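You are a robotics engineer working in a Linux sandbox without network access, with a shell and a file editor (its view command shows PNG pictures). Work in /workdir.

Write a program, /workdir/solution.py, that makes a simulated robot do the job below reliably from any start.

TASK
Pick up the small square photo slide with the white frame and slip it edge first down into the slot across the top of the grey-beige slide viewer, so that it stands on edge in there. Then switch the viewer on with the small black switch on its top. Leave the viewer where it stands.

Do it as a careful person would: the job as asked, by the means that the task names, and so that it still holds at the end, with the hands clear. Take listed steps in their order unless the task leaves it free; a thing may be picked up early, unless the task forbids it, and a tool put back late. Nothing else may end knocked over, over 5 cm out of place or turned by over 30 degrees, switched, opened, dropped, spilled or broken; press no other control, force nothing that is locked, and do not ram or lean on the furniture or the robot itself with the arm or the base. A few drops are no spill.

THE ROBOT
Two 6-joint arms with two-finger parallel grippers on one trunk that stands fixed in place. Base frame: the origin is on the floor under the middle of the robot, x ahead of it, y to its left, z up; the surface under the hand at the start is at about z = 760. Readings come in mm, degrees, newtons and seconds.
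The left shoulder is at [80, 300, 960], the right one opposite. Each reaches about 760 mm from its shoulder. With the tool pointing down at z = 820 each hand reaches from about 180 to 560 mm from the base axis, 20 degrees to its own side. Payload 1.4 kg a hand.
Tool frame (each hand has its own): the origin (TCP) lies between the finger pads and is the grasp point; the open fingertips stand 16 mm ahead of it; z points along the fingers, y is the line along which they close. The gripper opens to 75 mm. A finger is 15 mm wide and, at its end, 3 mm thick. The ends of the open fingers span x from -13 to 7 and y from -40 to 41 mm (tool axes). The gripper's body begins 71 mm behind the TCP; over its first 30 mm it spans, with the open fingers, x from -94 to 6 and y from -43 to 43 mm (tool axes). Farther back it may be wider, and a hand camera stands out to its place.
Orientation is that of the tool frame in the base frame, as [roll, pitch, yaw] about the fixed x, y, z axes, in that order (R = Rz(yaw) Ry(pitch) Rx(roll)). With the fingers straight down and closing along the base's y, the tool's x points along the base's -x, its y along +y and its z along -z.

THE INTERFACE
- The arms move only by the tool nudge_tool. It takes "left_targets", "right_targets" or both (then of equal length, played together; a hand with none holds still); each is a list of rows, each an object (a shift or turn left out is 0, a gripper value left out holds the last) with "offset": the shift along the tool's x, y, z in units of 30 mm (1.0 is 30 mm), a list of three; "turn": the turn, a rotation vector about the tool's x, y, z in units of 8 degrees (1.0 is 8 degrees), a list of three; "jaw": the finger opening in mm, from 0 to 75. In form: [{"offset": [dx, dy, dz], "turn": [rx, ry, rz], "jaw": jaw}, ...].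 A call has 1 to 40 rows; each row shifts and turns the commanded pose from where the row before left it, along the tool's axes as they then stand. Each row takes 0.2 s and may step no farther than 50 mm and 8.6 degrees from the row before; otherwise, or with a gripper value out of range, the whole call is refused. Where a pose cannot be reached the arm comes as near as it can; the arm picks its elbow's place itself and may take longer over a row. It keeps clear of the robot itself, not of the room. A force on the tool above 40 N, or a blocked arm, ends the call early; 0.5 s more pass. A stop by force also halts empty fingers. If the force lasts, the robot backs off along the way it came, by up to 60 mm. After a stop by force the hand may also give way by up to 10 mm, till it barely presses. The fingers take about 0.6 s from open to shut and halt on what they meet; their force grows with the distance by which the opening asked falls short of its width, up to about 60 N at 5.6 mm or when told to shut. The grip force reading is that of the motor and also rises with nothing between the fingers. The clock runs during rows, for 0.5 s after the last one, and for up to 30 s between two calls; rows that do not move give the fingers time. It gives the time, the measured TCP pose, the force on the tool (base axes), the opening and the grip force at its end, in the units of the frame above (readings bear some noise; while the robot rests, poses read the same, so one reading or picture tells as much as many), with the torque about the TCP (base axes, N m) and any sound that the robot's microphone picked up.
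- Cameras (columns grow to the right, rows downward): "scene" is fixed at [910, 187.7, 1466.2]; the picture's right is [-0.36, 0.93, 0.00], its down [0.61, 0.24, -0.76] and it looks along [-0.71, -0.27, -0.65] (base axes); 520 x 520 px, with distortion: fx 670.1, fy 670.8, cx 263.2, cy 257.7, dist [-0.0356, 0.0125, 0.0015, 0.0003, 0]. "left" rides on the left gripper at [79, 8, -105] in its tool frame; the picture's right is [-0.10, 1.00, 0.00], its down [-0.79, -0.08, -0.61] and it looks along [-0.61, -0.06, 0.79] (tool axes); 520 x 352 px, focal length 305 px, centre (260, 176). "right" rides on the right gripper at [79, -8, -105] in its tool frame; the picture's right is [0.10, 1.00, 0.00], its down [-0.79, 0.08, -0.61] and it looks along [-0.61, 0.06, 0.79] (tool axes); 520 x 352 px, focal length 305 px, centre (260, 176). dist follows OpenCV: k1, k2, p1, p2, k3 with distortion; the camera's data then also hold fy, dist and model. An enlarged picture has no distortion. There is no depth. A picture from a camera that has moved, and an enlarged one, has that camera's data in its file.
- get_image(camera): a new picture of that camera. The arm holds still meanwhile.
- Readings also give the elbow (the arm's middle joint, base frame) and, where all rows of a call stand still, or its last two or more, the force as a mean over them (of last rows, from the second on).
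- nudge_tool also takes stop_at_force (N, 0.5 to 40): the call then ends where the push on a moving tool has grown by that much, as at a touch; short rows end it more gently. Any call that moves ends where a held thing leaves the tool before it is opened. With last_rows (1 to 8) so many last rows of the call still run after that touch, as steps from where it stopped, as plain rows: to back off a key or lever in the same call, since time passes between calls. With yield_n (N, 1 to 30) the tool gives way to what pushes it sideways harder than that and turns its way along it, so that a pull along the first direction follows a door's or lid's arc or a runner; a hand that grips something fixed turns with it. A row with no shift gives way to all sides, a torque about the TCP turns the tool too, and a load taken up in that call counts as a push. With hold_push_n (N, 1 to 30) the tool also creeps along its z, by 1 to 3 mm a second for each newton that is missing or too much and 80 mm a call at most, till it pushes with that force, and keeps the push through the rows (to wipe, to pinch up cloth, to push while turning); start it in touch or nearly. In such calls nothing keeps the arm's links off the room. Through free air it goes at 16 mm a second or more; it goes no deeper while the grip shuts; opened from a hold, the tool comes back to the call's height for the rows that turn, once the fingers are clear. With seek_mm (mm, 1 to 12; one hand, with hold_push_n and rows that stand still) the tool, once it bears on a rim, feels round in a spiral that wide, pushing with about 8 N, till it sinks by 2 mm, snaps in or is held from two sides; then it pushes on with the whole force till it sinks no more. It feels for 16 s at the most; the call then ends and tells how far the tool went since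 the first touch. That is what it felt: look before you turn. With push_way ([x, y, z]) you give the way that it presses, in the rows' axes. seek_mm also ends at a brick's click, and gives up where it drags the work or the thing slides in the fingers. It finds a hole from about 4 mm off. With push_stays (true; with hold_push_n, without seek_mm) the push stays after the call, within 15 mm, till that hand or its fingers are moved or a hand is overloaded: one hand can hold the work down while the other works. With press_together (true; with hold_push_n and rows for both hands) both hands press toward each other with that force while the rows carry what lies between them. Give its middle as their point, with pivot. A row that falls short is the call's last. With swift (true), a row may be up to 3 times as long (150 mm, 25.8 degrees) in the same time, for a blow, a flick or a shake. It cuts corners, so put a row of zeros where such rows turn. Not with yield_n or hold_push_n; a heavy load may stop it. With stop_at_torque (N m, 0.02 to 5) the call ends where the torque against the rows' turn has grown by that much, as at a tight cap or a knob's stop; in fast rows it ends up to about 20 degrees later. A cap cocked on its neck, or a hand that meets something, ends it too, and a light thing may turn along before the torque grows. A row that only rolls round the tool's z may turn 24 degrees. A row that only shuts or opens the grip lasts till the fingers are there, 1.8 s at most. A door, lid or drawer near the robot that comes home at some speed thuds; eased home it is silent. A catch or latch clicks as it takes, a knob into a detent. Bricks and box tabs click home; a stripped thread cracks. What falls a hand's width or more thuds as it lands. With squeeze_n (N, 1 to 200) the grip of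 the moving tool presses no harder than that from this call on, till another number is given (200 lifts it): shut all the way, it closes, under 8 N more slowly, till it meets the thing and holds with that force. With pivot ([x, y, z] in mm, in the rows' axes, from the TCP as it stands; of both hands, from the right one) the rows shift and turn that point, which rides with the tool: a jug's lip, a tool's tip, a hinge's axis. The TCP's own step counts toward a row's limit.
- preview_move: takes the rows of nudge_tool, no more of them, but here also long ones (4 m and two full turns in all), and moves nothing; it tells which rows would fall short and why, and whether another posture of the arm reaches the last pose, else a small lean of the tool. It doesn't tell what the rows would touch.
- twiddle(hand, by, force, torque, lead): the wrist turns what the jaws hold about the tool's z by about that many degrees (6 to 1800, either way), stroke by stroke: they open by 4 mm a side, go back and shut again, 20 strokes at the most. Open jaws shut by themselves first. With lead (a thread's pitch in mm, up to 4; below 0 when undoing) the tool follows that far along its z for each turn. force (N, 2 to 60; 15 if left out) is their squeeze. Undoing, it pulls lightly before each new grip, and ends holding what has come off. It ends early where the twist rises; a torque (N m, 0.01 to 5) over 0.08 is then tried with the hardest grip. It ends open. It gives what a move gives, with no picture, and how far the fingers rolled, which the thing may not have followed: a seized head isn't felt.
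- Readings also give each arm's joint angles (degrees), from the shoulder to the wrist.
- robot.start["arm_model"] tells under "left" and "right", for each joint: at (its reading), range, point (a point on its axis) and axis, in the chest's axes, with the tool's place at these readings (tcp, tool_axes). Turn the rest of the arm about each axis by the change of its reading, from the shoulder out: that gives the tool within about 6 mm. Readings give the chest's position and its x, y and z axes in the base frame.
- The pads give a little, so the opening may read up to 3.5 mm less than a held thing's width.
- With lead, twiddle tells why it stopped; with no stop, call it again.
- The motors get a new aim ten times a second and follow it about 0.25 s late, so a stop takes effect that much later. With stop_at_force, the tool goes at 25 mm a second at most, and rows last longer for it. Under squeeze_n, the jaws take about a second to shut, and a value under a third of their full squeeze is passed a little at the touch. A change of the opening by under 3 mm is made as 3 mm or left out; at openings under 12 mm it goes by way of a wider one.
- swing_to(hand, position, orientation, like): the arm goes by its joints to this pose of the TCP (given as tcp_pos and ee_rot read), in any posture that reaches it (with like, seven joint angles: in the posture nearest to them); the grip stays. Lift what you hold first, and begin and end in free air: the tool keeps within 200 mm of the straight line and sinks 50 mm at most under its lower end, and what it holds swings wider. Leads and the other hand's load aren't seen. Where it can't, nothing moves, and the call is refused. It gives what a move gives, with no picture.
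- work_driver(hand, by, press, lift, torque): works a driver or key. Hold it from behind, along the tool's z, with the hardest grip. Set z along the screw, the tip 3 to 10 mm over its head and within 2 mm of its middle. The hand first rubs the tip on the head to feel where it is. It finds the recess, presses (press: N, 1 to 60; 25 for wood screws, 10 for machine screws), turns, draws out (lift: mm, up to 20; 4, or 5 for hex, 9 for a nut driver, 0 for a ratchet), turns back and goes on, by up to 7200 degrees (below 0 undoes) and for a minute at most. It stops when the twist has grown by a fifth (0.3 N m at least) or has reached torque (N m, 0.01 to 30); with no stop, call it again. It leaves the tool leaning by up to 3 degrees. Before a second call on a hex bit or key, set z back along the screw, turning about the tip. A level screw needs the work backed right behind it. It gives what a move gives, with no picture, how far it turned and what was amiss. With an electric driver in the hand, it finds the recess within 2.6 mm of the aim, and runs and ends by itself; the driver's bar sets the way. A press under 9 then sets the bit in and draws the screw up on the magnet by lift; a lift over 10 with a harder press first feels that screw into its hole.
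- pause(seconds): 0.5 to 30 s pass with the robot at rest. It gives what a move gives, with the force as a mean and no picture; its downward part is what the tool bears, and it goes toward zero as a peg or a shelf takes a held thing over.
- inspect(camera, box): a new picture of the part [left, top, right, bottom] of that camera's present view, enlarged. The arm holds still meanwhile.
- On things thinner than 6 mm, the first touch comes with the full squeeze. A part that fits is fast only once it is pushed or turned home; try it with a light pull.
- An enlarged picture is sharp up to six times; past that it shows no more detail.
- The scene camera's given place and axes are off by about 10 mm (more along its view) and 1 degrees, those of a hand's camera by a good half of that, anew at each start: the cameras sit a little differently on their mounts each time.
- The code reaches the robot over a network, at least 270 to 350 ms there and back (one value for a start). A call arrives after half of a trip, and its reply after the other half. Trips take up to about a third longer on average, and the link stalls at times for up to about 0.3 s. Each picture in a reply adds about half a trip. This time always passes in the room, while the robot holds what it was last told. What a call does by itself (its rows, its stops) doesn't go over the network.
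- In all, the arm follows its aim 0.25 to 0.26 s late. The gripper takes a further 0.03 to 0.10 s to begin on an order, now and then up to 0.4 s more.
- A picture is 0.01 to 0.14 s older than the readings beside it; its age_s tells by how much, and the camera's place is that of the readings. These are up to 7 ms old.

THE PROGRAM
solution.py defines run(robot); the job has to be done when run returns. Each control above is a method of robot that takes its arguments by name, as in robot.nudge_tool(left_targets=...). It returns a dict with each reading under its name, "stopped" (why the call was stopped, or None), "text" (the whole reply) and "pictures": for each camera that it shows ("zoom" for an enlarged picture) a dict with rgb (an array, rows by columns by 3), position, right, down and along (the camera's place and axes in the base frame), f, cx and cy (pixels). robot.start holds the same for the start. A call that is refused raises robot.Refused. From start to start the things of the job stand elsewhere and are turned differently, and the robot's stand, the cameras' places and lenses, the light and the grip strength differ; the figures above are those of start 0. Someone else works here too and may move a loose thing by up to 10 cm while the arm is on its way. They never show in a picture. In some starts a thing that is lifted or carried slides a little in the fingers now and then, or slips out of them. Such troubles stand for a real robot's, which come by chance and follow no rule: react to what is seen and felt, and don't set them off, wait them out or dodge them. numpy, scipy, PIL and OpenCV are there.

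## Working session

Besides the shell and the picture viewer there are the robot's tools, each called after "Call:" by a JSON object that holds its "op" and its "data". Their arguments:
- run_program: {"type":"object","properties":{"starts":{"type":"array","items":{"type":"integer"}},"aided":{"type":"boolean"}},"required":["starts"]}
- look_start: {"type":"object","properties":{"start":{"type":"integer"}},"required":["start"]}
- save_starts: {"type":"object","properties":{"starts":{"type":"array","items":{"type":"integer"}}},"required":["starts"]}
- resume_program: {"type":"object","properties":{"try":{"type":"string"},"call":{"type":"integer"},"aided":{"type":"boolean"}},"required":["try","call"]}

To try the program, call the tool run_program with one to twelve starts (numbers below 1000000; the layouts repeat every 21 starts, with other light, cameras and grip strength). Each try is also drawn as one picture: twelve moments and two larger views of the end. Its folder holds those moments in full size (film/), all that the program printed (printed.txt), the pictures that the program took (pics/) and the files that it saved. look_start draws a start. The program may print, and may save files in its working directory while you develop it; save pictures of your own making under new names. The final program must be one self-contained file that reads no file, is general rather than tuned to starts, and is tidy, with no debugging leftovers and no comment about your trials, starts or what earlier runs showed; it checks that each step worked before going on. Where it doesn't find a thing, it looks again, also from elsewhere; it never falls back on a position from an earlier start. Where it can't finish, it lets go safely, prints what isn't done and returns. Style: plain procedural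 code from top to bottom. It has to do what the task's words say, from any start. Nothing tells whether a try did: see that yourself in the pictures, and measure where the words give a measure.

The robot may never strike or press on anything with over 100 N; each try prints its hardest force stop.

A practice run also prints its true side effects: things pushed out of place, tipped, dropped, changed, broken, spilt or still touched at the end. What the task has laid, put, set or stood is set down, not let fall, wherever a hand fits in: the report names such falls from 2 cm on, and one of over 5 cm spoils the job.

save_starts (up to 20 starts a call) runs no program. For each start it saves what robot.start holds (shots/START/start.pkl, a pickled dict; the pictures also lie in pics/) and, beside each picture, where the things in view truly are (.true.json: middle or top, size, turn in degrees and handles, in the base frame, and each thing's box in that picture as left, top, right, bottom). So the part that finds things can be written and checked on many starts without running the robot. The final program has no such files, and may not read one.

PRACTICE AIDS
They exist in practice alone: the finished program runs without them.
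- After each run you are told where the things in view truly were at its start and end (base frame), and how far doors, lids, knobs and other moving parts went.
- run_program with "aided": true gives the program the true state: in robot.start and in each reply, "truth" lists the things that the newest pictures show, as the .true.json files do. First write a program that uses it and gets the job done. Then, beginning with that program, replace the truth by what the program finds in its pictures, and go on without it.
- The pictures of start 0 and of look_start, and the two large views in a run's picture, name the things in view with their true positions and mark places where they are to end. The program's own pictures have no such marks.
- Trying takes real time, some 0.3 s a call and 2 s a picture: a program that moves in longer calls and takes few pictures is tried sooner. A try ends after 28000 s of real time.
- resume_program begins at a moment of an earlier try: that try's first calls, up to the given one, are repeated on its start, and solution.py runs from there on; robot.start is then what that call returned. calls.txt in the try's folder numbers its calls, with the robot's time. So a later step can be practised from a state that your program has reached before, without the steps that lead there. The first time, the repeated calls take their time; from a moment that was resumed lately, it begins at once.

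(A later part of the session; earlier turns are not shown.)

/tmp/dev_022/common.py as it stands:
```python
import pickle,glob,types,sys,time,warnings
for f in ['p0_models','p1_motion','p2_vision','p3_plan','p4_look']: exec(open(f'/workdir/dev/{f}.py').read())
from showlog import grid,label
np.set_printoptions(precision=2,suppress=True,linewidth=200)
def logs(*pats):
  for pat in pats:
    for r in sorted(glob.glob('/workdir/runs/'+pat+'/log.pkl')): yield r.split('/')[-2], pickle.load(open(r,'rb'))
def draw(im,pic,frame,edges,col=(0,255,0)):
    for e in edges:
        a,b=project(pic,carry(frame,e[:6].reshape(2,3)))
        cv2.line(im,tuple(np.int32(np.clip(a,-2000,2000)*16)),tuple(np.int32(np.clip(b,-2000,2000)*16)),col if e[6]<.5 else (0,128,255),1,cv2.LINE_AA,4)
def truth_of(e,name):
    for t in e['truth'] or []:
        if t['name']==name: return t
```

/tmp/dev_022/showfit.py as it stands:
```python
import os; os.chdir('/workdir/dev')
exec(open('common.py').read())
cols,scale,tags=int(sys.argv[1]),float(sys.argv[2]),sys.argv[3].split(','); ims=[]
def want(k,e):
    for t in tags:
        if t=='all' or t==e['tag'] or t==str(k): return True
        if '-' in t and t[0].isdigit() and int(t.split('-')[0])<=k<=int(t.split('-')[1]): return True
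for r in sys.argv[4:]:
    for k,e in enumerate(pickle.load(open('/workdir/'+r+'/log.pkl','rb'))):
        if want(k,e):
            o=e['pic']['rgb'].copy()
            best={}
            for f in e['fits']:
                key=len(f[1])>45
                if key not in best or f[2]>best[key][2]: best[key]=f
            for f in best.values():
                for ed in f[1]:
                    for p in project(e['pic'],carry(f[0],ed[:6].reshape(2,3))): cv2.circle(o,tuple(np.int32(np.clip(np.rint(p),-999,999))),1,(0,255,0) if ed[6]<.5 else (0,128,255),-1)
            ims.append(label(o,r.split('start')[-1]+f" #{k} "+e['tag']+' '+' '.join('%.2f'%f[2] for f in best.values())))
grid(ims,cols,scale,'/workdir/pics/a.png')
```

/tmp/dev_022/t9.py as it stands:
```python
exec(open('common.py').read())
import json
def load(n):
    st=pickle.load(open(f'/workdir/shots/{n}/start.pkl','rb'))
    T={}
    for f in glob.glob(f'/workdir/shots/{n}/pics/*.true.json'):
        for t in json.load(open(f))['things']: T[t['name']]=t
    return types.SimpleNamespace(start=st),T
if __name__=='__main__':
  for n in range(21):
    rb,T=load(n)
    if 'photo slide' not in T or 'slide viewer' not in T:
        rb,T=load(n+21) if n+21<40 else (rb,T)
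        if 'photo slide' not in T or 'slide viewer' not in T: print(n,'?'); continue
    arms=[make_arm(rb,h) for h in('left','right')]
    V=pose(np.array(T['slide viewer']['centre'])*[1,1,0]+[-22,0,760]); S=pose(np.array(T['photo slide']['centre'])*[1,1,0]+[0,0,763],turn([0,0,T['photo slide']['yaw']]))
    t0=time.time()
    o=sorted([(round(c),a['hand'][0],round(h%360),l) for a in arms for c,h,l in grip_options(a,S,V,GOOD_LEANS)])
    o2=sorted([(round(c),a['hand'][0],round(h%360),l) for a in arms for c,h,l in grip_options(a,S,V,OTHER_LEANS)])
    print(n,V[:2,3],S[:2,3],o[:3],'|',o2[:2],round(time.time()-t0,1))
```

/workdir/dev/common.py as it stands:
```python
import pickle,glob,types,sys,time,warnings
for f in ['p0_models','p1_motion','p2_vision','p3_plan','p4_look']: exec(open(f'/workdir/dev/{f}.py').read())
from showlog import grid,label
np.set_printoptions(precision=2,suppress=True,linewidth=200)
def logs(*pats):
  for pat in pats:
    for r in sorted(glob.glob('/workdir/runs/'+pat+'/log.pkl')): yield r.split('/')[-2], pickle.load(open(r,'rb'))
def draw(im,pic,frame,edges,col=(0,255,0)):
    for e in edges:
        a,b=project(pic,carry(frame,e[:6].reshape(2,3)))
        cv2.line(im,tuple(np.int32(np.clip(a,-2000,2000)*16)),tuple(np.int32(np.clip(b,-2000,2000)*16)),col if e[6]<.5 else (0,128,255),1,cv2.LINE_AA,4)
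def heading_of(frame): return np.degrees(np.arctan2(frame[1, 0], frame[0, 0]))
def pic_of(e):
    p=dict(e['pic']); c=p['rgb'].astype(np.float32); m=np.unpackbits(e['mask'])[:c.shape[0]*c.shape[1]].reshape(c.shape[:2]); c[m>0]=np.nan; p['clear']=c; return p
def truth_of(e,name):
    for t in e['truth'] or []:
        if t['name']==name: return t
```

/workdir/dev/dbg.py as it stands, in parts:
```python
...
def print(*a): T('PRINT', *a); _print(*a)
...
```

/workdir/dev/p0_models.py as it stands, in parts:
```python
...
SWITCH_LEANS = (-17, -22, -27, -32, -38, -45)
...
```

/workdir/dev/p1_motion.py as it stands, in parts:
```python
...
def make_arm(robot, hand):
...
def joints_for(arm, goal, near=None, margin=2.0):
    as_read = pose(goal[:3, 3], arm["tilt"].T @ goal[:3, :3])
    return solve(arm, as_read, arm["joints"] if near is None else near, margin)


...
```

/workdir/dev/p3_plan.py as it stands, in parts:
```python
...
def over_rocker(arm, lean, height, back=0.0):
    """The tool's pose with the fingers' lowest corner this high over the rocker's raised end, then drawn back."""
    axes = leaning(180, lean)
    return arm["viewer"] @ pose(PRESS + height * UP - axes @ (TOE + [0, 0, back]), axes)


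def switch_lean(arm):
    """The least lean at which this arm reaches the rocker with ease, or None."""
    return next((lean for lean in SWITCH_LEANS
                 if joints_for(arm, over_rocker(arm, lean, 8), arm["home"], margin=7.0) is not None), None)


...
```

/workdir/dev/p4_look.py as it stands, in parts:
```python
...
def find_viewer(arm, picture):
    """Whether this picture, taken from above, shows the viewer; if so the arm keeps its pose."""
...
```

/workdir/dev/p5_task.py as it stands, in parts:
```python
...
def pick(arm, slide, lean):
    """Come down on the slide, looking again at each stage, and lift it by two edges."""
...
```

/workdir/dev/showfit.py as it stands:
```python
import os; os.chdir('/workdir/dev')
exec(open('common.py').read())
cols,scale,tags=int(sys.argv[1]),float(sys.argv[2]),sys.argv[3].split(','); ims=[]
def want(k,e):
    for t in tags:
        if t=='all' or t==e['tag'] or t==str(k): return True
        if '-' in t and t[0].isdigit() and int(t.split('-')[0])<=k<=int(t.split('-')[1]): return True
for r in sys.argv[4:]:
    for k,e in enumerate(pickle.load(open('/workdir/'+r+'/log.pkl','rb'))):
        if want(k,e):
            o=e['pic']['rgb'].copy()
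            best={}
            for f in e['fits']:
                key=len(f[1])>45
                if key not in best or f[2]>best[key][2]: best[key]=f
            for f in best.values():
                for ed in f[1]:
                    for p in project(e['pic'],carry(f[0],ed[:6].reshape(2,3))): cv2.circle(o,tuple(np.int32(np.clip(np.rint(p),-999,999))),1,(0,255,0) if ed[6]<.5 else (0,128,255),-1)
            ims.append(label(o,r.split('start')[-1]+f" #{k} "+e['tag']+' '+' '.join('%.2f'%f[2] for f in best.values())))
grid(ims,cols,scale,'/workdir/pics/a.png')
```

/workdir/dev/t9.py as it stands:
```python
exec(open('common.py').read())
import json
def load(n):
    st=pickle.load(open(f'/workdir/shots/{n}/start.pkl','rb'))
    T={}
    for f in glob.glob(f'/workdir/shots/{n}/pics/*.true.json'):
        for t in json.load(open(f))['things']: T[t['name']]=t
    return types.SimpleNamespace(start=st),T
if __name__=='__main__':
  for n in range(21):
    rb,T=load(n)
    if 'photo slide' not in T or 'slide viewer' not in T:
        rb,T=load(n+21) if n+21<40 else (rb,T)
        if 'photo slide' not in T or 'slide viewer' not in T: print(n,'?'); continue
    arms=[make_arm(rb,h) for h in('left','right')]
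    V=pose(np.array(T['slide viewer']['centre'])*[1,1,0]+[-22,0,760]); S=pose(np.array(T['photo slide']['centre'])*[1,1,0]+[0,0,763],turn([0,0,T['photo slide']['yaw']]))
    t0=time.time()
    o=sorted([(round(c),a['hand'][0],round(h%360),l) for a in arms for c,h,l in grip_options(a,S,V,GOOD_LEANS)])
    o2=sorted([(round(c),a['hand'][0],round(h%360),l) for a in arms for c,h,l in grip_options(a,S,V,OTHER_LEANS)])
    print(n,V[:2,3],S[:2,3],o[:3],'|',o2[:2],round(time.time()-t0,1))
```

Call:
{"op": "run_program", "data": {"starts": [51,52,53,49], "aided": true}}

```text
start 51: the program ran to its end; ended at 274 s after 173 calls; force stops 0; side effects: none; picture: runs/023_start51/film.png
truly, at the start (base frame, mm): photo slide middle [575.0, -154.0, 761.0], turned 59.0 degrees; slide viewer slot top [521.0, 20.0, 782.0], turned 90.0 degrees; slide viewer switch middle [569.0, 45.0, 849.0], turned to -0.0 degrees (shut 0.0, open 24.0); slide viewer middle [543.0, 20.0, 802.0], turned 90.0 degrees; battery tester button middle [720.0, 330.0, 784.0], slid to -0.0 (shut 0.0, open 2.0); rechargeable battery middle [730.0, 270.0, 767.0], turned 90.0 degrees; rechargeable battery middle [730.0, 230.0, 767.0], turned -105.0 degrees; battery tester middle [740.0, 350.0, 773.0], turned -90.0 degrees; coin middle [685.0, -532.0, 761.0], turned -30.0 degrees; lantern crank middle [530.0, 710.0, 794.0], turned to 0.0 degrees (shut 0.0, open 360.0)
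truly, at the end (base frame, mm): photo slide middle [522.0, 19.0, 807.0], turned -180.0 degrees; slide viewer slot top [521.0, 20.0, 782.0], turned 90.0 degrees; slide viewer switch middle [569.0, 45.0, 849.0], turned to 0.0 degrees (shut 0.0, open 24.0); tin of metal polish middle [510.0, -640.0, 771.0], turned -90.0 degrees; lantern crank middle [530.0, 710.0, 794.0], turned to 0.0 degrees (shut 0.0, open 360.0); coin middle [690.0, -460.0, 761.0], turned -30.0 degrees; battery tester button middle [720.0, 330.0, 784.0], slid to -0.0 (shut 0.0, open 2.0); coin middle [695.0, -496.0, 761.0], turned -30.0 degrees
truly, parts that move: slide viewer switch turns from 0 (shut) to 24 (open) degrees: -0 at the start, -0 to 1.3 on the way, 0 at the end; battery tester button slides from 0 (shut) to 2 (open) mm: -0 at the start, -0 to -0 on the way, -0 at the end; lantern crank turns from 0 (shut) to 360 (open) degrees: 0 at the start, 0 to 0 on the way, 0 at the end; money jar lid turns from 0 (shut) to 110 (open) degrees: -0 at the start, -0 to -0 on the way, -0 at the end
Looking again: stopped in row 6 (right hand): the held thing left the tool; the commanded pose is now the measured one
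Looking again: stopped in row 5 (right hand): the held thing left the tool; the commanded pose is now the measured one
Looking again: there is no clear way to a pose
Looking again: there is no clear way to a pose
Looking again: the switch's outline is not seen
Looking again: there is no clear way to a pose
Looking again: there is no clear way to a pose
Looking again: a pose is out of the arm's reach
Looking again: there is no clear way to a pose
Not done: the viewer is not switched on: the switch could not be pressed

start 52: the program ran to its end; ended at 117 s after 80 calls; force stops 0; side effects: none; picture: runs/023_start52/film.png
truly, at the start (base frame, mm): photo slide middle [373.0, -151.0, 761.0], turned 86.0 degrees; slide viewer switch middle [519.0, 45.0, 849.0], turned to -0.0 degrees (shut 0.0, open 24.0); rechargeable battery middle [680.0, 270.0, 767.0], turned 90.0 degrees; slide viewer middle [493.0, 20.0, 802.0], turned 90.0 degrees; rechargeable battery middle [680.0, 230.0, 767.0], turned -105.0 degrees; battery tester middle [690.0, 350.0, 773.0], turned -90.0 degrees; coin middle [635.0, -532.0, 761.0], turned -30.0 degrees; counting money jar middle [755.0, -370.0, 830.0], turned -90.0 degrees
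truly, at the end (base frame, mm): slide viewer switch middle [518.0, 45.0, 849.0], turned to 24.0 degrees (shut 0.0, open 24.0); tin of metal polish middle [460.0, -640.0, 771.0], turned -90.0 degrees; coin middle [640.0, -460.0, 761.0], turned -30.0 degrees; coin middle [645.0, -496.0, 761.0], turned -30.0 degrees; coin middle [635.0, -532.0, 761.0], turned -30.0 degrees; battery tester middle [690.0, 350.0, 773.0], turned -90.0 degrees; coin middle [680.0, -460.0, 761.0], turned -30.0 degrees; rechargeable battery middle [680.0, 270.0, 767.0], turned 90.0 degrees; slide viewer middle [494.0, 20.0, 802.0], turned 90.0 degrees; coin middle [688.0, -496.0, 761.0], turned -30.0 degrees; rechargeable battery middle [680.0, 230.0, 767.0], turned -105.0 degrees; coin middle [679.0, -532.0, 761.0], turned -30.0 degrees
truly, parts that move: slide viewer switch turns from 0 (shut) to 24 (open) degrees: -0 at the start, -0 to 24 on the way, 24 at the end; battery tester button slides from 0 (shut) to 2 (open) mm: -0 at the start, -0 to -0 on the way, -0 at the end; money jar lid turns from 0 (shut) to 110 (open) degrees: -0 at the start, -0 to -0 on the way, -0 at the end
Looking again: there is no clear way to a pose
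Looking again: there is no clear way to a pose
Done: the slide stands in the slot and the viewer is on.

start 53: the program ran to its end; ended at 186 s after 118 calls; force stops 0; side effects: none; picture: runs/023_start53/film.png
truly, at the start (base frame, mm): photo slide middle [570.0, -67.0, 761.0], turned -106.0 degrees; slide viewer slot top [471.0, 70.0, 782.0], turned 90.0 degrees; slide viewer switch middle [519.0, 95.0, 849.0], turned to -0.0 degrees (shut 0.0, open 24.0); slide viewer middle [493.0, 70.0, 802.0], turned 90.0 degrees; coin middle [640.0, -410.0, 761.0], turned -30.0 degrees; battery tester button middle [670.0, 380.0, 784.0], slid to -0.0 (shut 0.0, open 2.0); rechargeable battery middle [680.0, 320.0, 767.0], turned 90.0 degrees; rechargeable battery middle [680.0, 280.0, 767.0], turned -105.0 degrees; coin middle [645.0, -446.0, 761.0], turned -30.0 degrees; tin of metal polish middle [460.0, -590.0, 771.0], turned -90.0 degrees; coin middle [635.0, -482.0, 761.0], turned -30.0 degrees; battery tester middle [690.0, 400.0, 773.0], turned -90.0 degrees; coin middle [680.0, -410.0, 761.0], turned -30.0 degrees; coin middle [688.0, -446.0, 761.0], turned -30.0 degrees; money jar lid middle [749.0, -320.0, 898.0], turned to -0.0 degrees (shut 0.0, open 110.0); coin middle [679.0, -482.0, 761.0], turned -30.0 degrees
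truly, at the end (base frame, mm): slide viewer slot top [471.0, 70.0, 782.0], turned 90.0 degrees; slide viewer switch middle [518.0, 95.0, 849.0], turned to 24.0 degrees (shut 0.0, open 24.0); tin of metal polish middle [460.0, -590.0, 771.0], turned -90.0 degrees; coin middle [640.0, -410.0, 761.0], turned -30.0 degrees; coin middle [635.0, -482.0, 761.0], turned -30.0 degrees; coin middle [645.0, -446.0, 761.0], turned -30.0 degrees; slide viewer middle [494.0, 70.0, 802.0], turned 90.0 degrees; battery tester button middle [670.0, 380.0, 784.0], slid to -0.0 (shut 0.0, open 2.0); felt polishing block middle [470.0, -720.0, 789.0], turned -90.0 degrees; coin middle [680.0, -410.0, 761.0], turned -30.0 degrees; rechargeable battery middle [680.0, 320.0, 767.0], turned 90.0 degrees; battery tester middle [690.0, 400.0, 773.0], turned -90.0 degrees; coin middle [679.0, -482.0, 761.0], turned -30.0 degrees; coin middle [688.0, -446.0, 761.0], turned -30.0 degrees; rechargeable battery middle [680.0, 280.0, 767.0], turned -105.0 degrees; lantern crank middle [480.0, 760.0, 794.0], turned to 0.0 degrees (shut 0.0, open 360.0)
truly, parts that move: slide viewer switch turns from 0 (shut) to 24 (open) degrees: -0 at the start, -0 to 24 on the way, 24 at the end; battery tester button slides from 0 (shut) to 2 (open) mm: -0 at the start, -0 to -0 on the way, -0 at the end; money jar lid turns from 0 (shut) to 110 (open) degrees: -0 at the start, -0 to -0 on the way, -0 at the end; money jar zero button slides from 0 (shut) to 2 (open) mm: -0 at the start, -0 to -0 on the way, -0 at the end; lantern crank turns from 0 (shut) to 360 (open) degrees: 0 at the start, 0 to 0 on the way, 0 at the end
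Looking again: the slide is not where it was
Done: the slide stands in the slot and the viewer is on.

start 49: the program ran to its end; ended at 174 s after 128 calls; force stops 0; side effects: none; picture: runs/023_start49/film.png
truly, at the start (base frame, mm): photo slide middle [525.0, -153.0, 761.0], turned -54.0 degrees; slide viewer slot top [521.0, 20.0, 782.0], turned 90.0 degrees; slide viewer switch middle [569.0, 45.0, 849.0], turned to -0.0 degrees (shut 0.0, open 24.0); slide viewer middle [543.0, 20.0, 802.0], turned 90.0 degrees; battery tester button middle [720.0, 330.0, 784.0], slid to -0.0 (shut 0.0, open 2.0); coin middle [690.0, -460.0, 761.0], turned -30.0 degrees; rechargeable battery middle [730.0, 270.0, 767.0], turned 90.0 degrees; rechargeable battery middle [730.0, 230.0, 767.0], turned -105.0 degrees; battery tester middle [740.0, 350.0, 773.0], turned -90.0 degrees; tin of metal polish middle [510.0, -640.0, 771.0], turned -90.0 degrees; coin middle [695.0, -496.0, 761.0], turned -30.0 degrees; coin middle [730.0, -460.0, 761.0], turned -30.0 degrees; coin middle [685.0, -532.0, 761.0], turned -30.0 degrees; money jar lid middle [799.0, -370.0, 898.0], turned to -0.0 degrees (shut 0.0, open 110.0); coin middle [738.0, -496.0, 761.0], turned -30.0 degrees; counting money jar middle [805.0, -370.0, 830.0], turned -90.0 degrees
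truly, at the end (base frame, mm): slide viewer slot top [521.0, 20.0, 782.0], turned 90.0 degrees; slide viewer switch middle [568.0, 45.0, 849.0], turned to 24.0 degrees (shut 0.0, open 24.0); tin of metal polish middle [510.0, -640.0, 771.0], turned -90.0 degrees; lantern crank middle [530.0, 710.0, 794.0], turned to 0.0 degrees (shut 0.0, open 360.0); coin middle [690.0, -460.0, 761.0], turned -30.0 degrees; battery tester button middle [720.0, 330.0, 784.0], slid to -0.0 (shut 0.0, open 2.0); coin middle [695.0, -496.0, 761.0], turned -30.0 degrees; coin middle [685.0, -532.0, 761.0], turned -30.0 degrees
truly, parts that move: slide viewer switch turns from 0 (shut) to 24 (open) degrees: -0 at the start, -0 to 24 on the way, 24 at the end; battery tester button slides from 0 (shut) to 2 (open) mm: -0 at the start, -0 to -0 on the way, -0 at the end; money jar lid turns from 0 (shut) to 110 (open) degrees: -0 at the start, -0 to -0 on the way, -0 at the end; lantern crank turns from 0 (shut) to 360 (open) degrees: 0 at the start, 0 to 0 on the way, 0 at the end; money jar zero button slides from 0 (shut) to 2 (open) mm: -0 at the start, -0 to -0 on the way, -0 at the end
Looking again: the slide is not where it was
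Looking again: there is no clear way to a pose
Done: the slide stands in the slot and the viewer is on.
```

```bash
cd /workdir; sed -n '/stands_in_slot/,$p' runs/023_start51/trace.txt | cut -c1-150 | sed 's/ S \[.*//'; grep -B2 -A2 "STOP" runs/023_start51/trace.txt | cut -c1-190; grep -h -B4 "clear way\|not where" runs/023_start5[23]/trace.txt runs/023_start49/trace.txt | cut -c1-170
```

```text
#44 stands_in_slot t 190.1 tcp [441.2  23.9 933.7] jaw 75.0
      [1.0, 0.5] True [-1.   0.7 -0.4 -0.5  1.1 -0.9]
#45 switch_on.face_viewer t 198.6 tcp [448.2  36.2 919.5] jaw 75.0
      [0.91, 0.56, 0.9, 0.53, 0.51] [528.   26.6 758.7] -0.6 tilt [-2.  -1.4] trust 1.0 
PRINT Looking again: there is no clear way to a pose
#46 switch_on.face_viewer t 201.3 tcp [455.9  27.  915.8] jaw 75.0
      [0.92, 0.92, 0.59, 0.5, 0.9] [526.9  25.1 759.5] -0.7 tilt [-2.2 -1.4] trust 1.0 
PRINT Looking again: there is no clear way to a pose
#47 switch_on.face_viewer t 209.7 tcp [450.6  25.9 917. ] jaw 75.0
      [0.9, 0.9, 0.51, 0.52, 0.59] [521.3  29.4 766.9] -0.3 tilt [-5.8  0.6] trust 1.0 
#48 switch_on.rocker_is_on t 212.7 tcp [544.3  54.8 914.9] jaw 51.1
      ring [62.4 32.5  0.6]
      on False [0.92] [2.6 6.6 4.7]
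#49 switch_on.rocker_is_on t 214.6 tcp [554.8  62.  904.6] jaw 14.9
      ring [50.6 32.6  0.6]
      on False [0.76] [ 1.5  8.1 -0.7]
press right -38
      toe [ 37.6  25.9 100.2] F [-4.2 -2.8  1.4]
      toe [39.5 25.3 95.7] F [ 5.2  5.  -1.4]
      toe [43.4 25.2 94.3] F [6.5 4.9 2.1]
      toe [41.  22.1 92.6] F [-2.8 -2.5  0.5]
      toe [40.3 24.7 91.6] F [-2.1 -3.   4.3]
      toe [40.4 25.1 91.2] F [8.  6.5 6.4]
      toe [36.5 23.1 89.7] F [-5.4 -6.1  7.9]
      toe [35.8 24.9 88.6] F [-3.6 -5.6  8.9]
      toe [40.8 26.1 87.2] F [ 2.1  0.7 12.1]
      toe [41.4 25.8 86.1] F [-2.1 -3.9 12.4]
      toe [43.1 26.4 84.7] F [-0.5 -3.5 14.7]
      toe [41.  23.1 83.4] F [-1.8 -5.8 15.6]
      toe [ 45.5  13.9 104.7] F [-2.  -1.7  1.8]
      toe [ 23.5  17.8 118. ] F [6.1 4.7 0.4]
#50 switch_on.rocker_is_on t 234.3 tcp [544.6  62.  905.4] jaw 0.0
      ring [50.9 32.4  0.6]
PRINT Looking again: the switch's outline is not seen
#51 switch_on.face_viewer t 242.3 tcp [448.1  46.7 927.6] jaw 75.0
      [0.89, 0.48, 0.6, 0.55, 0.91] [527.6  26.  759.6] -0.1 tilt [-2.5 -1.5] trust 1.0 
PRINT Looking again: there is no clear way to a pose
#52 switch_on.face_viewer t 244.8 tcp [452.7  27.9 913.4] jaw 75.0
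      [0.94, 0.4, 0.54, 0.52, 0.49] [527.5  25.1 760.1] -0.7 tilt [-2.1 -1.3] trust 1.0 
PRINT Looking again: there is no clear way to a pose
#53 switch_on.face_viewer t 253.2 tcp [452.9  27.6 917.6] jaw 75.0
      [0.88, 0.43, 0.5, 0.5, 0.58] [521.1  29.8 767.9] -0.2 tilt [-5.9  0.7] trust 1.0 
#54 switch_on.rocker_is_on t 258.5 tcp [545.4  53.5 914.4] jaw 7.8
      ring [58.8 33.1  0.7]
      on False [0.88] [3.8 7.8 2.3]
#55 switch_on.rocker_is_on t 261.4 tcp [553.2  63.5 903.1] jaw 0.0
      ring [52.7 30.6  0.6]
      on False [0.92] [ 3.9  6.1 -0.6]
press right -38
PRINT Looking again: a pose is out of the arm's reach
#56 switch_on.face_viewer t 269.0 tcp [455.   52.4 927.1] jaw 75.0
      [0.92, 0.92, 0.6, 0.5, 0.91] [527.1  25.2 759.8] 0.0 tilt [-2.6 -1.6] trust 1.0 
PRINT Looking again: there is no clear way to a pose
PRINT Not done: the viewer is not switched on: the switch could not be pressed
#15 pick.check_hold t 75.4 tcp [ 484.8 -195.4  786.9] jaw 49.0 S [483.0, -171.0, 761.0] 0 V [543.0, 20.0, 802.0]
      [1.0, 0.49] held change [ 1.2 -2.   0.7  0.1  0.4  2.5] raw [0.7 0.1 0.4]
STOP pick stopped in row 6 (right hand): the held thing left the tool; the commanded pose is now the measured one t 79.9 [ 478.9 -194.5  842.6] 29.4
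PRINT Looking again: stopped in row 6 (right hand): the held thing left the tool; the commanded pose is now the measured one
#16 survey t 86.2 tcp [329.5  16.  931.3] jaw 74.7 S [479.0, -168.0, 761.0] 0 V [543.0, 20.0, 802.0]
--
#23 pick.check_hold t 110.4 tcp [ 483.5 -188.2  788.2] jaw 49.0 S [483.0, -165.0, 761.0] 0 V [543.0, 20.0, 802.0]
      [1.0, 0.5] held change [ 1.  -2.6  0.7 -0.1  0.8  2.4] raw [ 0.7 -0.1  0.8]
STOP pick stopped in row 5 (right hand): the held thing left the tool; the commanded pose is now the measured one t 114.8 [ 477.  -189.3  845.1] 29.4
PRINT Looking again: stopped in row 5 (right hand): the held thing left the tool; the commanded pose is now the measured one
#24 survey t 121.2 tcp [330.   15.7 928.8] jaw 75.0 S [480.0, -162.0, 761.0] 0 V [543.0, 20.0, 802.0]
#20 stands_in_slot t 70.7 tcp [396.9  27.2 924.4] jaw 75.0 S [471.0, 21.0, 807.0] 90 V [494.0, 20.0, 802.0]
      [1.0, 0.56] True [-1.8 -1.8  0.1 -0.   7.4 -1. ]
#21 switch_on.face_viewer t 79.2 tcp [396.6  24.8 913.9] jaw 75.0 S [471.0, 21.0, 807.0] 90 V [494.0, 20.0, 802.0]
      [0.91, 0.49, 0.55, 0.47, 0.57] [474.4  17.9 760.2] -1.9 tilt [-0.2 -1. ] trust 1.0 
PRINT Looking again: there is no clear way to a pose
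#22 switch_on.face_viewer t 81.6 tcp [400.5  18.5 915.9] jaw 75.0 S [471.0, 21.0, 807.0] 90 V [494.0, 20.0, 802.0]
      [0.91, 0.49, 0.53, 0.49, 0.37] [474.4  17.9 760.2] -1.9 tilt [-0.2 -1. ] trust 1.0 
PRINT Looking again: there is no clear way to a pose
--
GRIP ('right', 252, -30) at [577.1 -78. ]
#2 pick t 20.4 tcp [ 559.9 -129.3  864.4] jaw 66.0 S [570.0, -67.0, 761.0] 0 V [493.0, 70.0, 802.0]
      [1.0, 1.0] [571.  -70.3 761. ] 72.7 tilt [-1.9 -2.4] trust 1.0 
#3 pick t 23.4 tcp [565.3 -88.1 803.1] jaw 66.0 S [513.0, -54.0, 761.0] 0 V [493.0, 70.0, 802.0]
PRINT Looking again: the slide is not where it was
--
GRIP ('right', 126, 0) at [ 525.8 -153.9]
#1 pick t 14.1 tcp [ 521.1 -150.9  864.3] jaw 66.1 S [525.0, -153.0, 761.0] 0 V [543.0, 20.0, 802.0]
      [1.0, 1.0] [ 525.9 -154.5  761.3] -55.0 tilt [-0.5 -1.1] trust 0.7 
#2 pick t 16.6 tcp [ 520.4 -144.9  806.9] jaw 66.1 S [604.0, -174.0, 761.0] 0 V [543.0, 20.0, 802.0]
PRINT Looking again: the slide is not where it was
--
#37 stands_in_slot t 137.8 tcp [449.2  20.9 920.4] jaw 74.9 S [523.0, 19.0, 807.0] 89 V [544.0, 20.0, 802.0]
      [1.0, 0.61] True [-0.3  1.4  0.8  0.4 -6.3 -0.6]
#38 switch_on.face_viewer t 146.0 tcp [447.   22.  910.4] jaw 74.9 S [523.0, 19.0, 807.0] 89 V [544.0, 20.0, 802.0]
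      [0.94, 0.56, 0.93, 0.44, 0.46] [528.1  34.7 753.8] 0.6 tilt [-5.  -2.2] trust 1.0 
PRINT Looking again: there is no clear way to a pose
```

```bash
cd /workdir; sed -n '/^GRIP/,/#24 /p' runs/023_start51/trace.txt | sed -n 17,48p | cut -c1-190 | sed 's/ V \[.*\]$//'; cat > /tmp/t.py <<'E'
import os; os.chdir('/workdir/dev')
exec(open('t9.py').read().split("if __name__")[0])
for run,k,V,h in (('023_start52',21,[474.4,17.9,760.2],-1.9),('023_start51',45,[528,26.6,758.7],-.6)):
    e=pickle.load(open(f'/workdir/runs/{run}/log.pkl','rb'))[k]
    rb,T=load(10); rb.start['arm_model']=pickle.load(open(f'/workdir/runs/{run}/moves.pkl','rb'))[1]
    arm=make_arm(rb,e['hand']); arm['joints']=e['joints']; arm['read']=e['read']; arm['eye']=e['eye']; arm['tilt']=e['tool'][:3,:3]@e['read'][:3,:3].T
    find_viewer(arm,pic_of(e)); l=switch_lean(arm); print(run,e['hand'],l,arm['joints'])
    for lean in SWITCH_LEANS: print(lean,[joints_for(arm,over_rocker(arm,lean,*a),arm['home'],margin=-20) for a in ((8,0),(25,18))])
E
python3 /tmp/t.py
```

```text
      [0.89, 0.89, 0.6, 0.52, 0.89] [518.5  31.4 762.2] -1.9 tilt [-5.5  0.8] trust 1.0 
GRIP ('right', 94, 30) at [ 471.3 -161.7]
#10 pick t 61.8 tcp [ 470.9 -179.6  880.3] jaw 67.3 S [479.0, -174.0, 761.0] 0
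      [1.0, 1.0, 0.1] [ 485.4 -183.1  770.6] -87.1 tilt [-5.3  1. ] trust 0.1 
#11 pick t 64.6 tcp [ 488.1 -199.2  820.1] jaw 67.3 S [479.0, -174.0, 761.0] 0
      [1.0, 1.0, 1.0, 1.0] [ 482.  -182.1  769.2] -177.1 tilt [-4.9  1.7] trust 0.2  tips [-1.3 -5.1 33.9 -0.8 -5.1 34.2]
#12 pick t 67.8 tcp [ 482.5 -198.5  792.3] jaw 67.3 S [479.0, -174.0, 761.0] 0
      [1.0, 1.0, 1.0] [ 480.1 -180.3  770. ] -87.0 tilt [-4.6  2.5] trust 0.4  tips [-2.  -1.2  4.9 -1.9 -1.2  5.9]
#13 pick t 69.9 tcp [ 483.  -197.5  787.6] jaw 67.0 S [479.0, -174.0, 761.0] 0
      [1.0, 1.0, 1.0] [ 479.3 -179.   769. ] -86.7 tilt [-4.5  3.1] trust 0.4  tips [-2.4 -2.4  1.2 -2.2 -2.4  2.2]
#14 pick t 71.7 tcp [ 483.2 -196.9  787.3] jaw 67.0 S [479.0, -174.0, 761.0] 0
      [1.0, 1.0, 1.0] [ 479.4 -178.3  769. ] -86.6 tilt [-4.3  3.4] trust 0.4  tips [-2.4 -2.4  1.  -2.  -2.4  2. ]
#15 pick.check_hold t 75.4 tcp [ 484.8 -195.4  786.9] jaw 49.0 S [483.0, -171.0, 761.0] 0
      [1.0, 0.49] held change [ 1.2 -2.   0.7  0.1  0.4  2.5] raw [0.7 0.1 0.4]
STOP pick stopped in row 6 (right hand): the held thing left the tool; the commanded pose is now the measured one t 79.9 [ 478.9 -194.5  842.6] 29.4
PRINT Looking again: stopped in row 6 (right hand): the held thing left the tool; the commanded pose is now the measured one
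#16 survey t 86.2 tcp [329.5  16.  931.3] jaw 74.7 S [479.0, -168.0, 761.0] 0
      [0.89, 0.89, 0.89, 0.48, 0.45] [517.9  32.4 763.9] -1.8 tilt [-5.4  0.7] trust 1.0 
#17 survey t 89.7 tcp [ 330.9 -151.3  929.8] jaw 74.7 S [479.0, -168.0, 761.0] 0
GRIP ('right', 91, 30) at [ 485.9 -160.7]
#18 pick t 95.0 tcp [ 484.4 -176.7  884.4] jaw 66.7 S [479.0, -168.0, 761.0] 0
      [1.0, 1.0, 0.45] [ 486.5 -176.8  770.8] -90.2 tilt [-5.4  0.9] trust 0.0 
#19 pick t 97.9 tcp [ 486.  -191.1  819.4] jaw 66.7 S [479.0, -168.0, 761.0] 0
      [1.0, 1.0, 1.0] [ 482.1 -176.6  770. ] -90.2 tilt [-5.   1.4] trust 0.2  tips [ 1.8 -3.8 32.2  2.  -3.8 32.9]
#20 pick t 103.2 tcp [ 480.7 -192.7  791.9] jaw 66.7 S [479.0, -168.0, 761.0] 0
      [1.0, 1.0, 1.0] [ 480.3 -174.7  771.1] -90.1 tilt [-4.7  2.3] trust 0.4  tips [-1.6 -0.1  3.4 -1.7 -0.1  4.6]
#21 pick t 105.3 tcp [ 483.  -190.5  789.1] jaw 66.7 S [479.0, -168.0, 761.0] 0
      [1.0, 1.0, 1.0] [ 479.8 -173.1  770.4] -89.8 tilt [-4.7  2.9] trust 0.4  tips [-1.3 -2.9  1.4 -1.1 -2.9  2.3]
#22 pick t 107.1 tcp [ 482.8 -190.5  788.7] jaw 66.7 S [479.0, -168.0, 761.0] 0
      [1.0, 1.0, 1.0] [ 479.6 -172.9  770.3] -89.8 tilt [-4.6  3.3] trust 0.4  tips [-1.2 -2.9  1.1 -0.7 -2.9  2.1]
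#23 pick.check_hold t 110.4 tcp [ 483.5 -188.2  788.2] jaw 49.0 S [483.0, -165.0, 761.0] 0
      [1.0, 0.5] held change [ 1.  -2.6  0.7 -0.1  0.8  2.4] raw [ 0.7 -0.1  0.8]Traceback (most recent call last):
  File "/tmp/t.py", line 2, in <module>
    exec(open('t9.py').read().split("if __name__")[0])
    ~~~~^^^^^^^^^^^^^^^^^^^^^^^^^^^^^^^^^^^^^^^^^^^^^^
  File "<string>", line 1, in <module>
  File "<string>", line 3, in <module>
ModuleNotFoundError: No module named 'showlog'
```

```bash
cd /workdir; cp /tmp/t.py dev/t30.py; python3 dev/t30.py; grep -l "left the tool" runs/*/printed.txt runs/*/trace.txt 2>/dev/null | tr '\n' ' '; echo; for f in runs/0{18,19,20,22,23}*/trace.txt; do echo $f $(grep -c "pick.check_hold" $f) $(grep "held change" $f | awk -F'held change' '{print $2}' | sed 's/raw.*//' | tr -d '[]' | awk '{m=0; for(i=1;i<=3;i++) if($i^2>m)m=$i^2; r=0; for(i=4;i<=6;i++) if($i^2>r)r=$i^2; if(m>6||r>30) printf("(%s) ",$0)}'); done; python3 dev/showfit.py 3 1.0 14,15,22,23,30,31 runs/023_start51
```

```text
023_start52 left -17 [ 41.1   29.62  81.8   52.2  103.68  36.49]
-17 [array([29.84, 62.15, 32.76, 70.99, 97.59, 27.02]), None]
-22 [array([ 30.71,  52.9 ,  50.8 ,  57.85, 100.11,  27.17]), array([ 31.08,  51.41,  45.84,  64.35, 100.23,  27.53])]
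-27 [array([ 31.63,  46.77,  62.82,  47.59, 102.72,  27.15]), array([ 32.11,  44.21,  59.76,  53.3 , 102.91,  27.6 ])]
-32 [array([ 32.58,  41.96,  72.6 ,  38.24, 105.4 ,  26.93]), array([ 33.18,  38.75,  70.59,  43.61, 105.67,  27.48])]
-38 [array([ 33.77,  37.35,  82.65,  27.5 , 108.68,  26.36]), array([ 34.51,  33.54,  81.52,  32.66, 109.08,  27.02])]
-45 [array([ 35.19,  33.28,  92.84,  15.08, 112.56,  25.22]), array([ 36.11,  28.88,  92.53,  20.1 , 113.14,  26.  ])]
023_start51 left -27 [ 35.66  37.71  67.77  57.31 102.08  31.97]
-17 [None, None]
-22 [None, None]
-27 [array([ 28.29,  66.11,  26.84,  64.82, 103.19,  24.58]), None]
-32 [array([ 29.1 ,  55.42,  48.73,  49.1 , 105.59,  24.16]), array([ 29.61,  52.68,  46.44,  54.26, 105.82,  24.63])]
-38 [array([ 30.09,  48.39,  63.79,  35.6 , 108.5 ,  23.38]), array([ 30.72,  44.75,  63.05,  40.15, 108.83,  23.95])]
-45 [array([ 31.27,  42.8 ,  77.05,  21.39, 111.89,  22.03]), array([ 32.05,  38.53,  77.33,  25.64, 112.37,  22.68])]
runs/012_start4/printed.txt runs/022_start52/printed.txt runs/022_start55/printed.txt runs/023_start51/printed.txt runs/022_start52/trace.txt runs/022_start55/trace.txt runs/023_start51/trace.txt 
runs/018_start4/trace.txt 4 ( -0. 0. 0. 0.6 -5.8 -0. True) ( -0.3 -0. -2.1 1.4 5.6 -0.1 True) ( -0.1 0.1 -1.2 1.1 8.5 -0.1 True)
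runs/018_start5/trace.txt 4
runs/019_start0/trace.txt 2
runs/019_start18/trace.txt 2
runs/019_start2/trace.txt 2 ( -0.2 0. -0.4 1. -6. -0.2 )
runs/019_start4/trace.txt 2 ( -0.1 0. 0.2 -0.8 -8.2 0. )
runs/020_start0/trace.txt 2 ( -0.1 -0. -0.3 0.1 -6.3 0.1 )
runs/020_start1/trace.txt 2
runs/020_start3/trace.txt 2
runs/022_start48/trace.txt 2
runs/022_start49/trace.txt 2 ( -0.1 0. -0.2 -0.7 -6.3 -0. )
runs/022_start50/trace.txt 2 ( -0. -0. -2.6 0.7 0.6 0.1 )
runs/022_start51/trace.txt 4
runs/022_start52/trace.txt 3 ( -0.1 0. 0.1 -0.9 -6.1 0. )
runs/022_start53/trace.txt 0
runs/022_start54/trace.txt 2 ( 0.1 -0. -0.7 -0.3 -6.7 0.1 )
runs/022_start55/trace.txt 6 ( -0.1 0. -0.1 0.1 -6.7 0. )
runs/023_start49/trace.txt 4 ( 3.3 1.1 1.4 -0.1 0. 0.1 ) ( -0.2 -0. -0.3 -0.1 -6.4 0.2 )
runs/023_start51/trace.txt 6 ( 1. -2.6 0.7 -0.1 0.8 2.4 ) ( -0.1 0. -0.1 -0.6 -6.5 -0. )
runs/023_start52/trace.txt 2
runs/023_start53/trace.txt 4
```

View /workdir/pics/a.png

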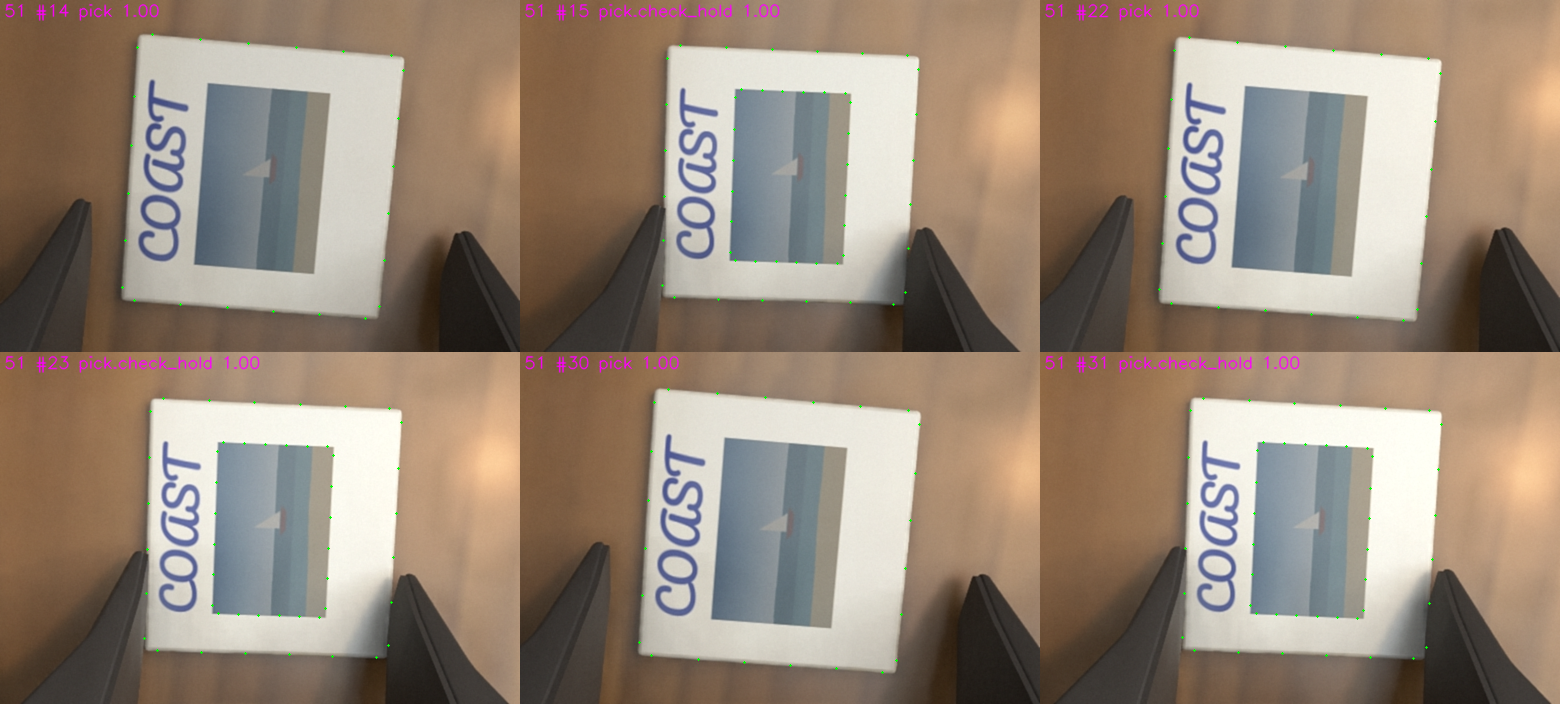

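```bash
cd /workdir; for r in runs/023_start49 runs/023_start5[23]; do echo $r; sed -n '/rocker_is_on/,$p' $r/trace.txt | grep -E "press|toe|HEARD|  on " | cut -c1-100; done; grep -E "GRIP|DRAG|tips" runs/023_start49/trace.txt runs/023_start53/trace.txt -h | sed 's/.*trust/ trust/' | cut -c1-100
```

```text
runs/023_start49
      on False [0.88] [-4.  -7.6 -1.1]
      on False [0.92] [-4.2 -0.8  3. ]
press left -32
      toe [38.5 25.2 99.4] F [ 5.8 -3.7  2.5]
      toe [39.  26.1 96.3] F [ 6.9 -4.1  0.2]
      toe [39.2 25.3 99.3] F [-4.3  2.8 -2.7]
      toe [39.2 25.2 99.5] F [-1.4  1.4 -1.9]
      toe [38.7 23.8 99.6] F [-5.5  4.4  0.1]
      toe [38.4 24.9 94.6] F [-6.   4.7 -1.5]
      toe [41.1 24.5 98.6] F [-8.9  6.6 -2.3]
      toe [40.3 23.3 98.1] F [-5.4  4.7 -0.3]
      toe [40.  25.2 93.7] F [10.4 -7.5  1.7]
      toe [40.1 26.2 93.2] F [ 8.5 -5.4  4. ]
HEARD switch_on.press_rocker ['heard: click'] t 167.0
      toe [36.7 26.8 89. ] F [-2.4  0.2  4.2]
      toe [ 38.1  24.6 100.1] F [-9.1  5.8 -1.6]
      toe [ 35.6  25.1 108.5] F [11.6 -5.9  0.6]
      on True [] [0. 0. 0.]
runs/023_start52
      on False [1.0] [-1.5  3.5  1.3]
      on False [1.0] [ 0.7 -0.1 -1.2]
press right -32
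      toe [36.1 24.  98.9] F [-1.  -0.9  1.2]
      toe [ 38.8  24.4 100.8] F [1.  1.7 0.7]
      toe [38.4 25.1 94.6] F [1.5 2.6 1.5]
      toe [39.8 25.1 97.1] F [-4.2 -3.8 -0.4]
      toe [39.1 24.6 96.9] F [-6.  -4.7 -2. ]
      toe [38.8 26.7 97.9] F [ 0.7 -0.2  0.2]
      toe [40.8 26.  94.3] F [3.  4.1 3.6]
      toe [40.2 26.3 93.6] F [5.3 5.6 7.7]
HEARD switch_on.press_rocker ['heard: click'] t 109.3
      toe [37.5 26.2 90.7] F [5.8 6.9 7.6]
      toe [40.2 27.2 98.2] F [2.9 3.3 1.6]
      toe [ 32.9  23.6 109. ] F [-4.  -3.7 -2.9]
      on True [] [0. 0. 0.]
runs/023_start53
      on False [1.0] [ 3.9  0.7 -0.6]
      on False [1.0] [ 0.2 -0.   0.2]
press left -17
      toe [ 39.6  24.  100.8] F [ 6.2 -4.   1.6]
      toe [38.7 24.3 94.8] F [ 5.3 -3.6  2.5]
      toe [38.7 24.6 94.9] F [-3.8  1.1 -1.4]
      toe [39.2 25.1 97.3] F [-3.5  1.8 -0.6]
      toe [39.3 25.1 97.3] F [-1.7  0.8 -0.4]
      toe [39.7 24.8 94. ] F [-2.3  1.1  3.7]
      toe [39.4 25.1 93.3] F [-4.   1.6  4.5]
HEARD switch_on.press_rocker ['heard: click'] t 179.2
      toe [36.8 25.1 90.3] F [ 4.8 -3.1  7.9]
      toe [37.6 26.  93.8] F [-0.9 -0.3  0.3]
      toe [ 39.2  23.8 120.1] F [ 0.8  0.3 -2.7]
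      on True [] [0. 0. 0.]
GRIP ('right', 126, 0) at [ 525.8 -153.9]
GRIP ('right', 213, -20) at [ 603.6 -178.5]
 trust 1.0  tips [11.9  4.6 29.3 11.8  4.6 29.3]
 trust 1.0  tips [3.9 0.9 7.7 3.5 0.9 7.7]
 trust 1.0  tips [0.5 1.  1.  0.1 1.  1.1]
 trust 1.0  tips [0.3 1.1 1.  0.  1.1 1.1]
GRIP ('right', 95, 30) at [ 488.6 -170. ]
 trust 0.2  tips [ 1.6  0.3 31.8  1.8  0.3 31.7]
 trust 0.4  tips [1.2 0.7 6.4 1.4 0.7 6.6]
 trust 0.4  tips [0.8 1.  0.2 0.8 1.  0.5]
GRIP ('right', 252, -30) at [577.1 -78. ]
GRIP ('right', 254, -30) at [519.  -60.5]
 trust 1.0  tips [17.6  2.5 25.7 17.6  2.5 26.1]
 trust 1.0  tips [ 3.1 -0.8  3.1  3.  -0.8  2.6]
 trust 1.0  tips [-1.4  3.6  4.  -1.6  3.6  4. ]
 trust 1.0  tips [-1.5  2.5  0.2 -1.7  2.5  0.7]
GRIP ('right', 94, 30) at [ 447.1 -176.5]
 trust 0.2  tips [-0.7  0.2 30.4 -0.4  0.2 30.4]
 trust 0.4  tips [-0.1  1.2  6.9 -0.   1.2  6.1]
 trust 0.5  tips [0.  1.6 0.9 0.2 1.6 0. ]
```

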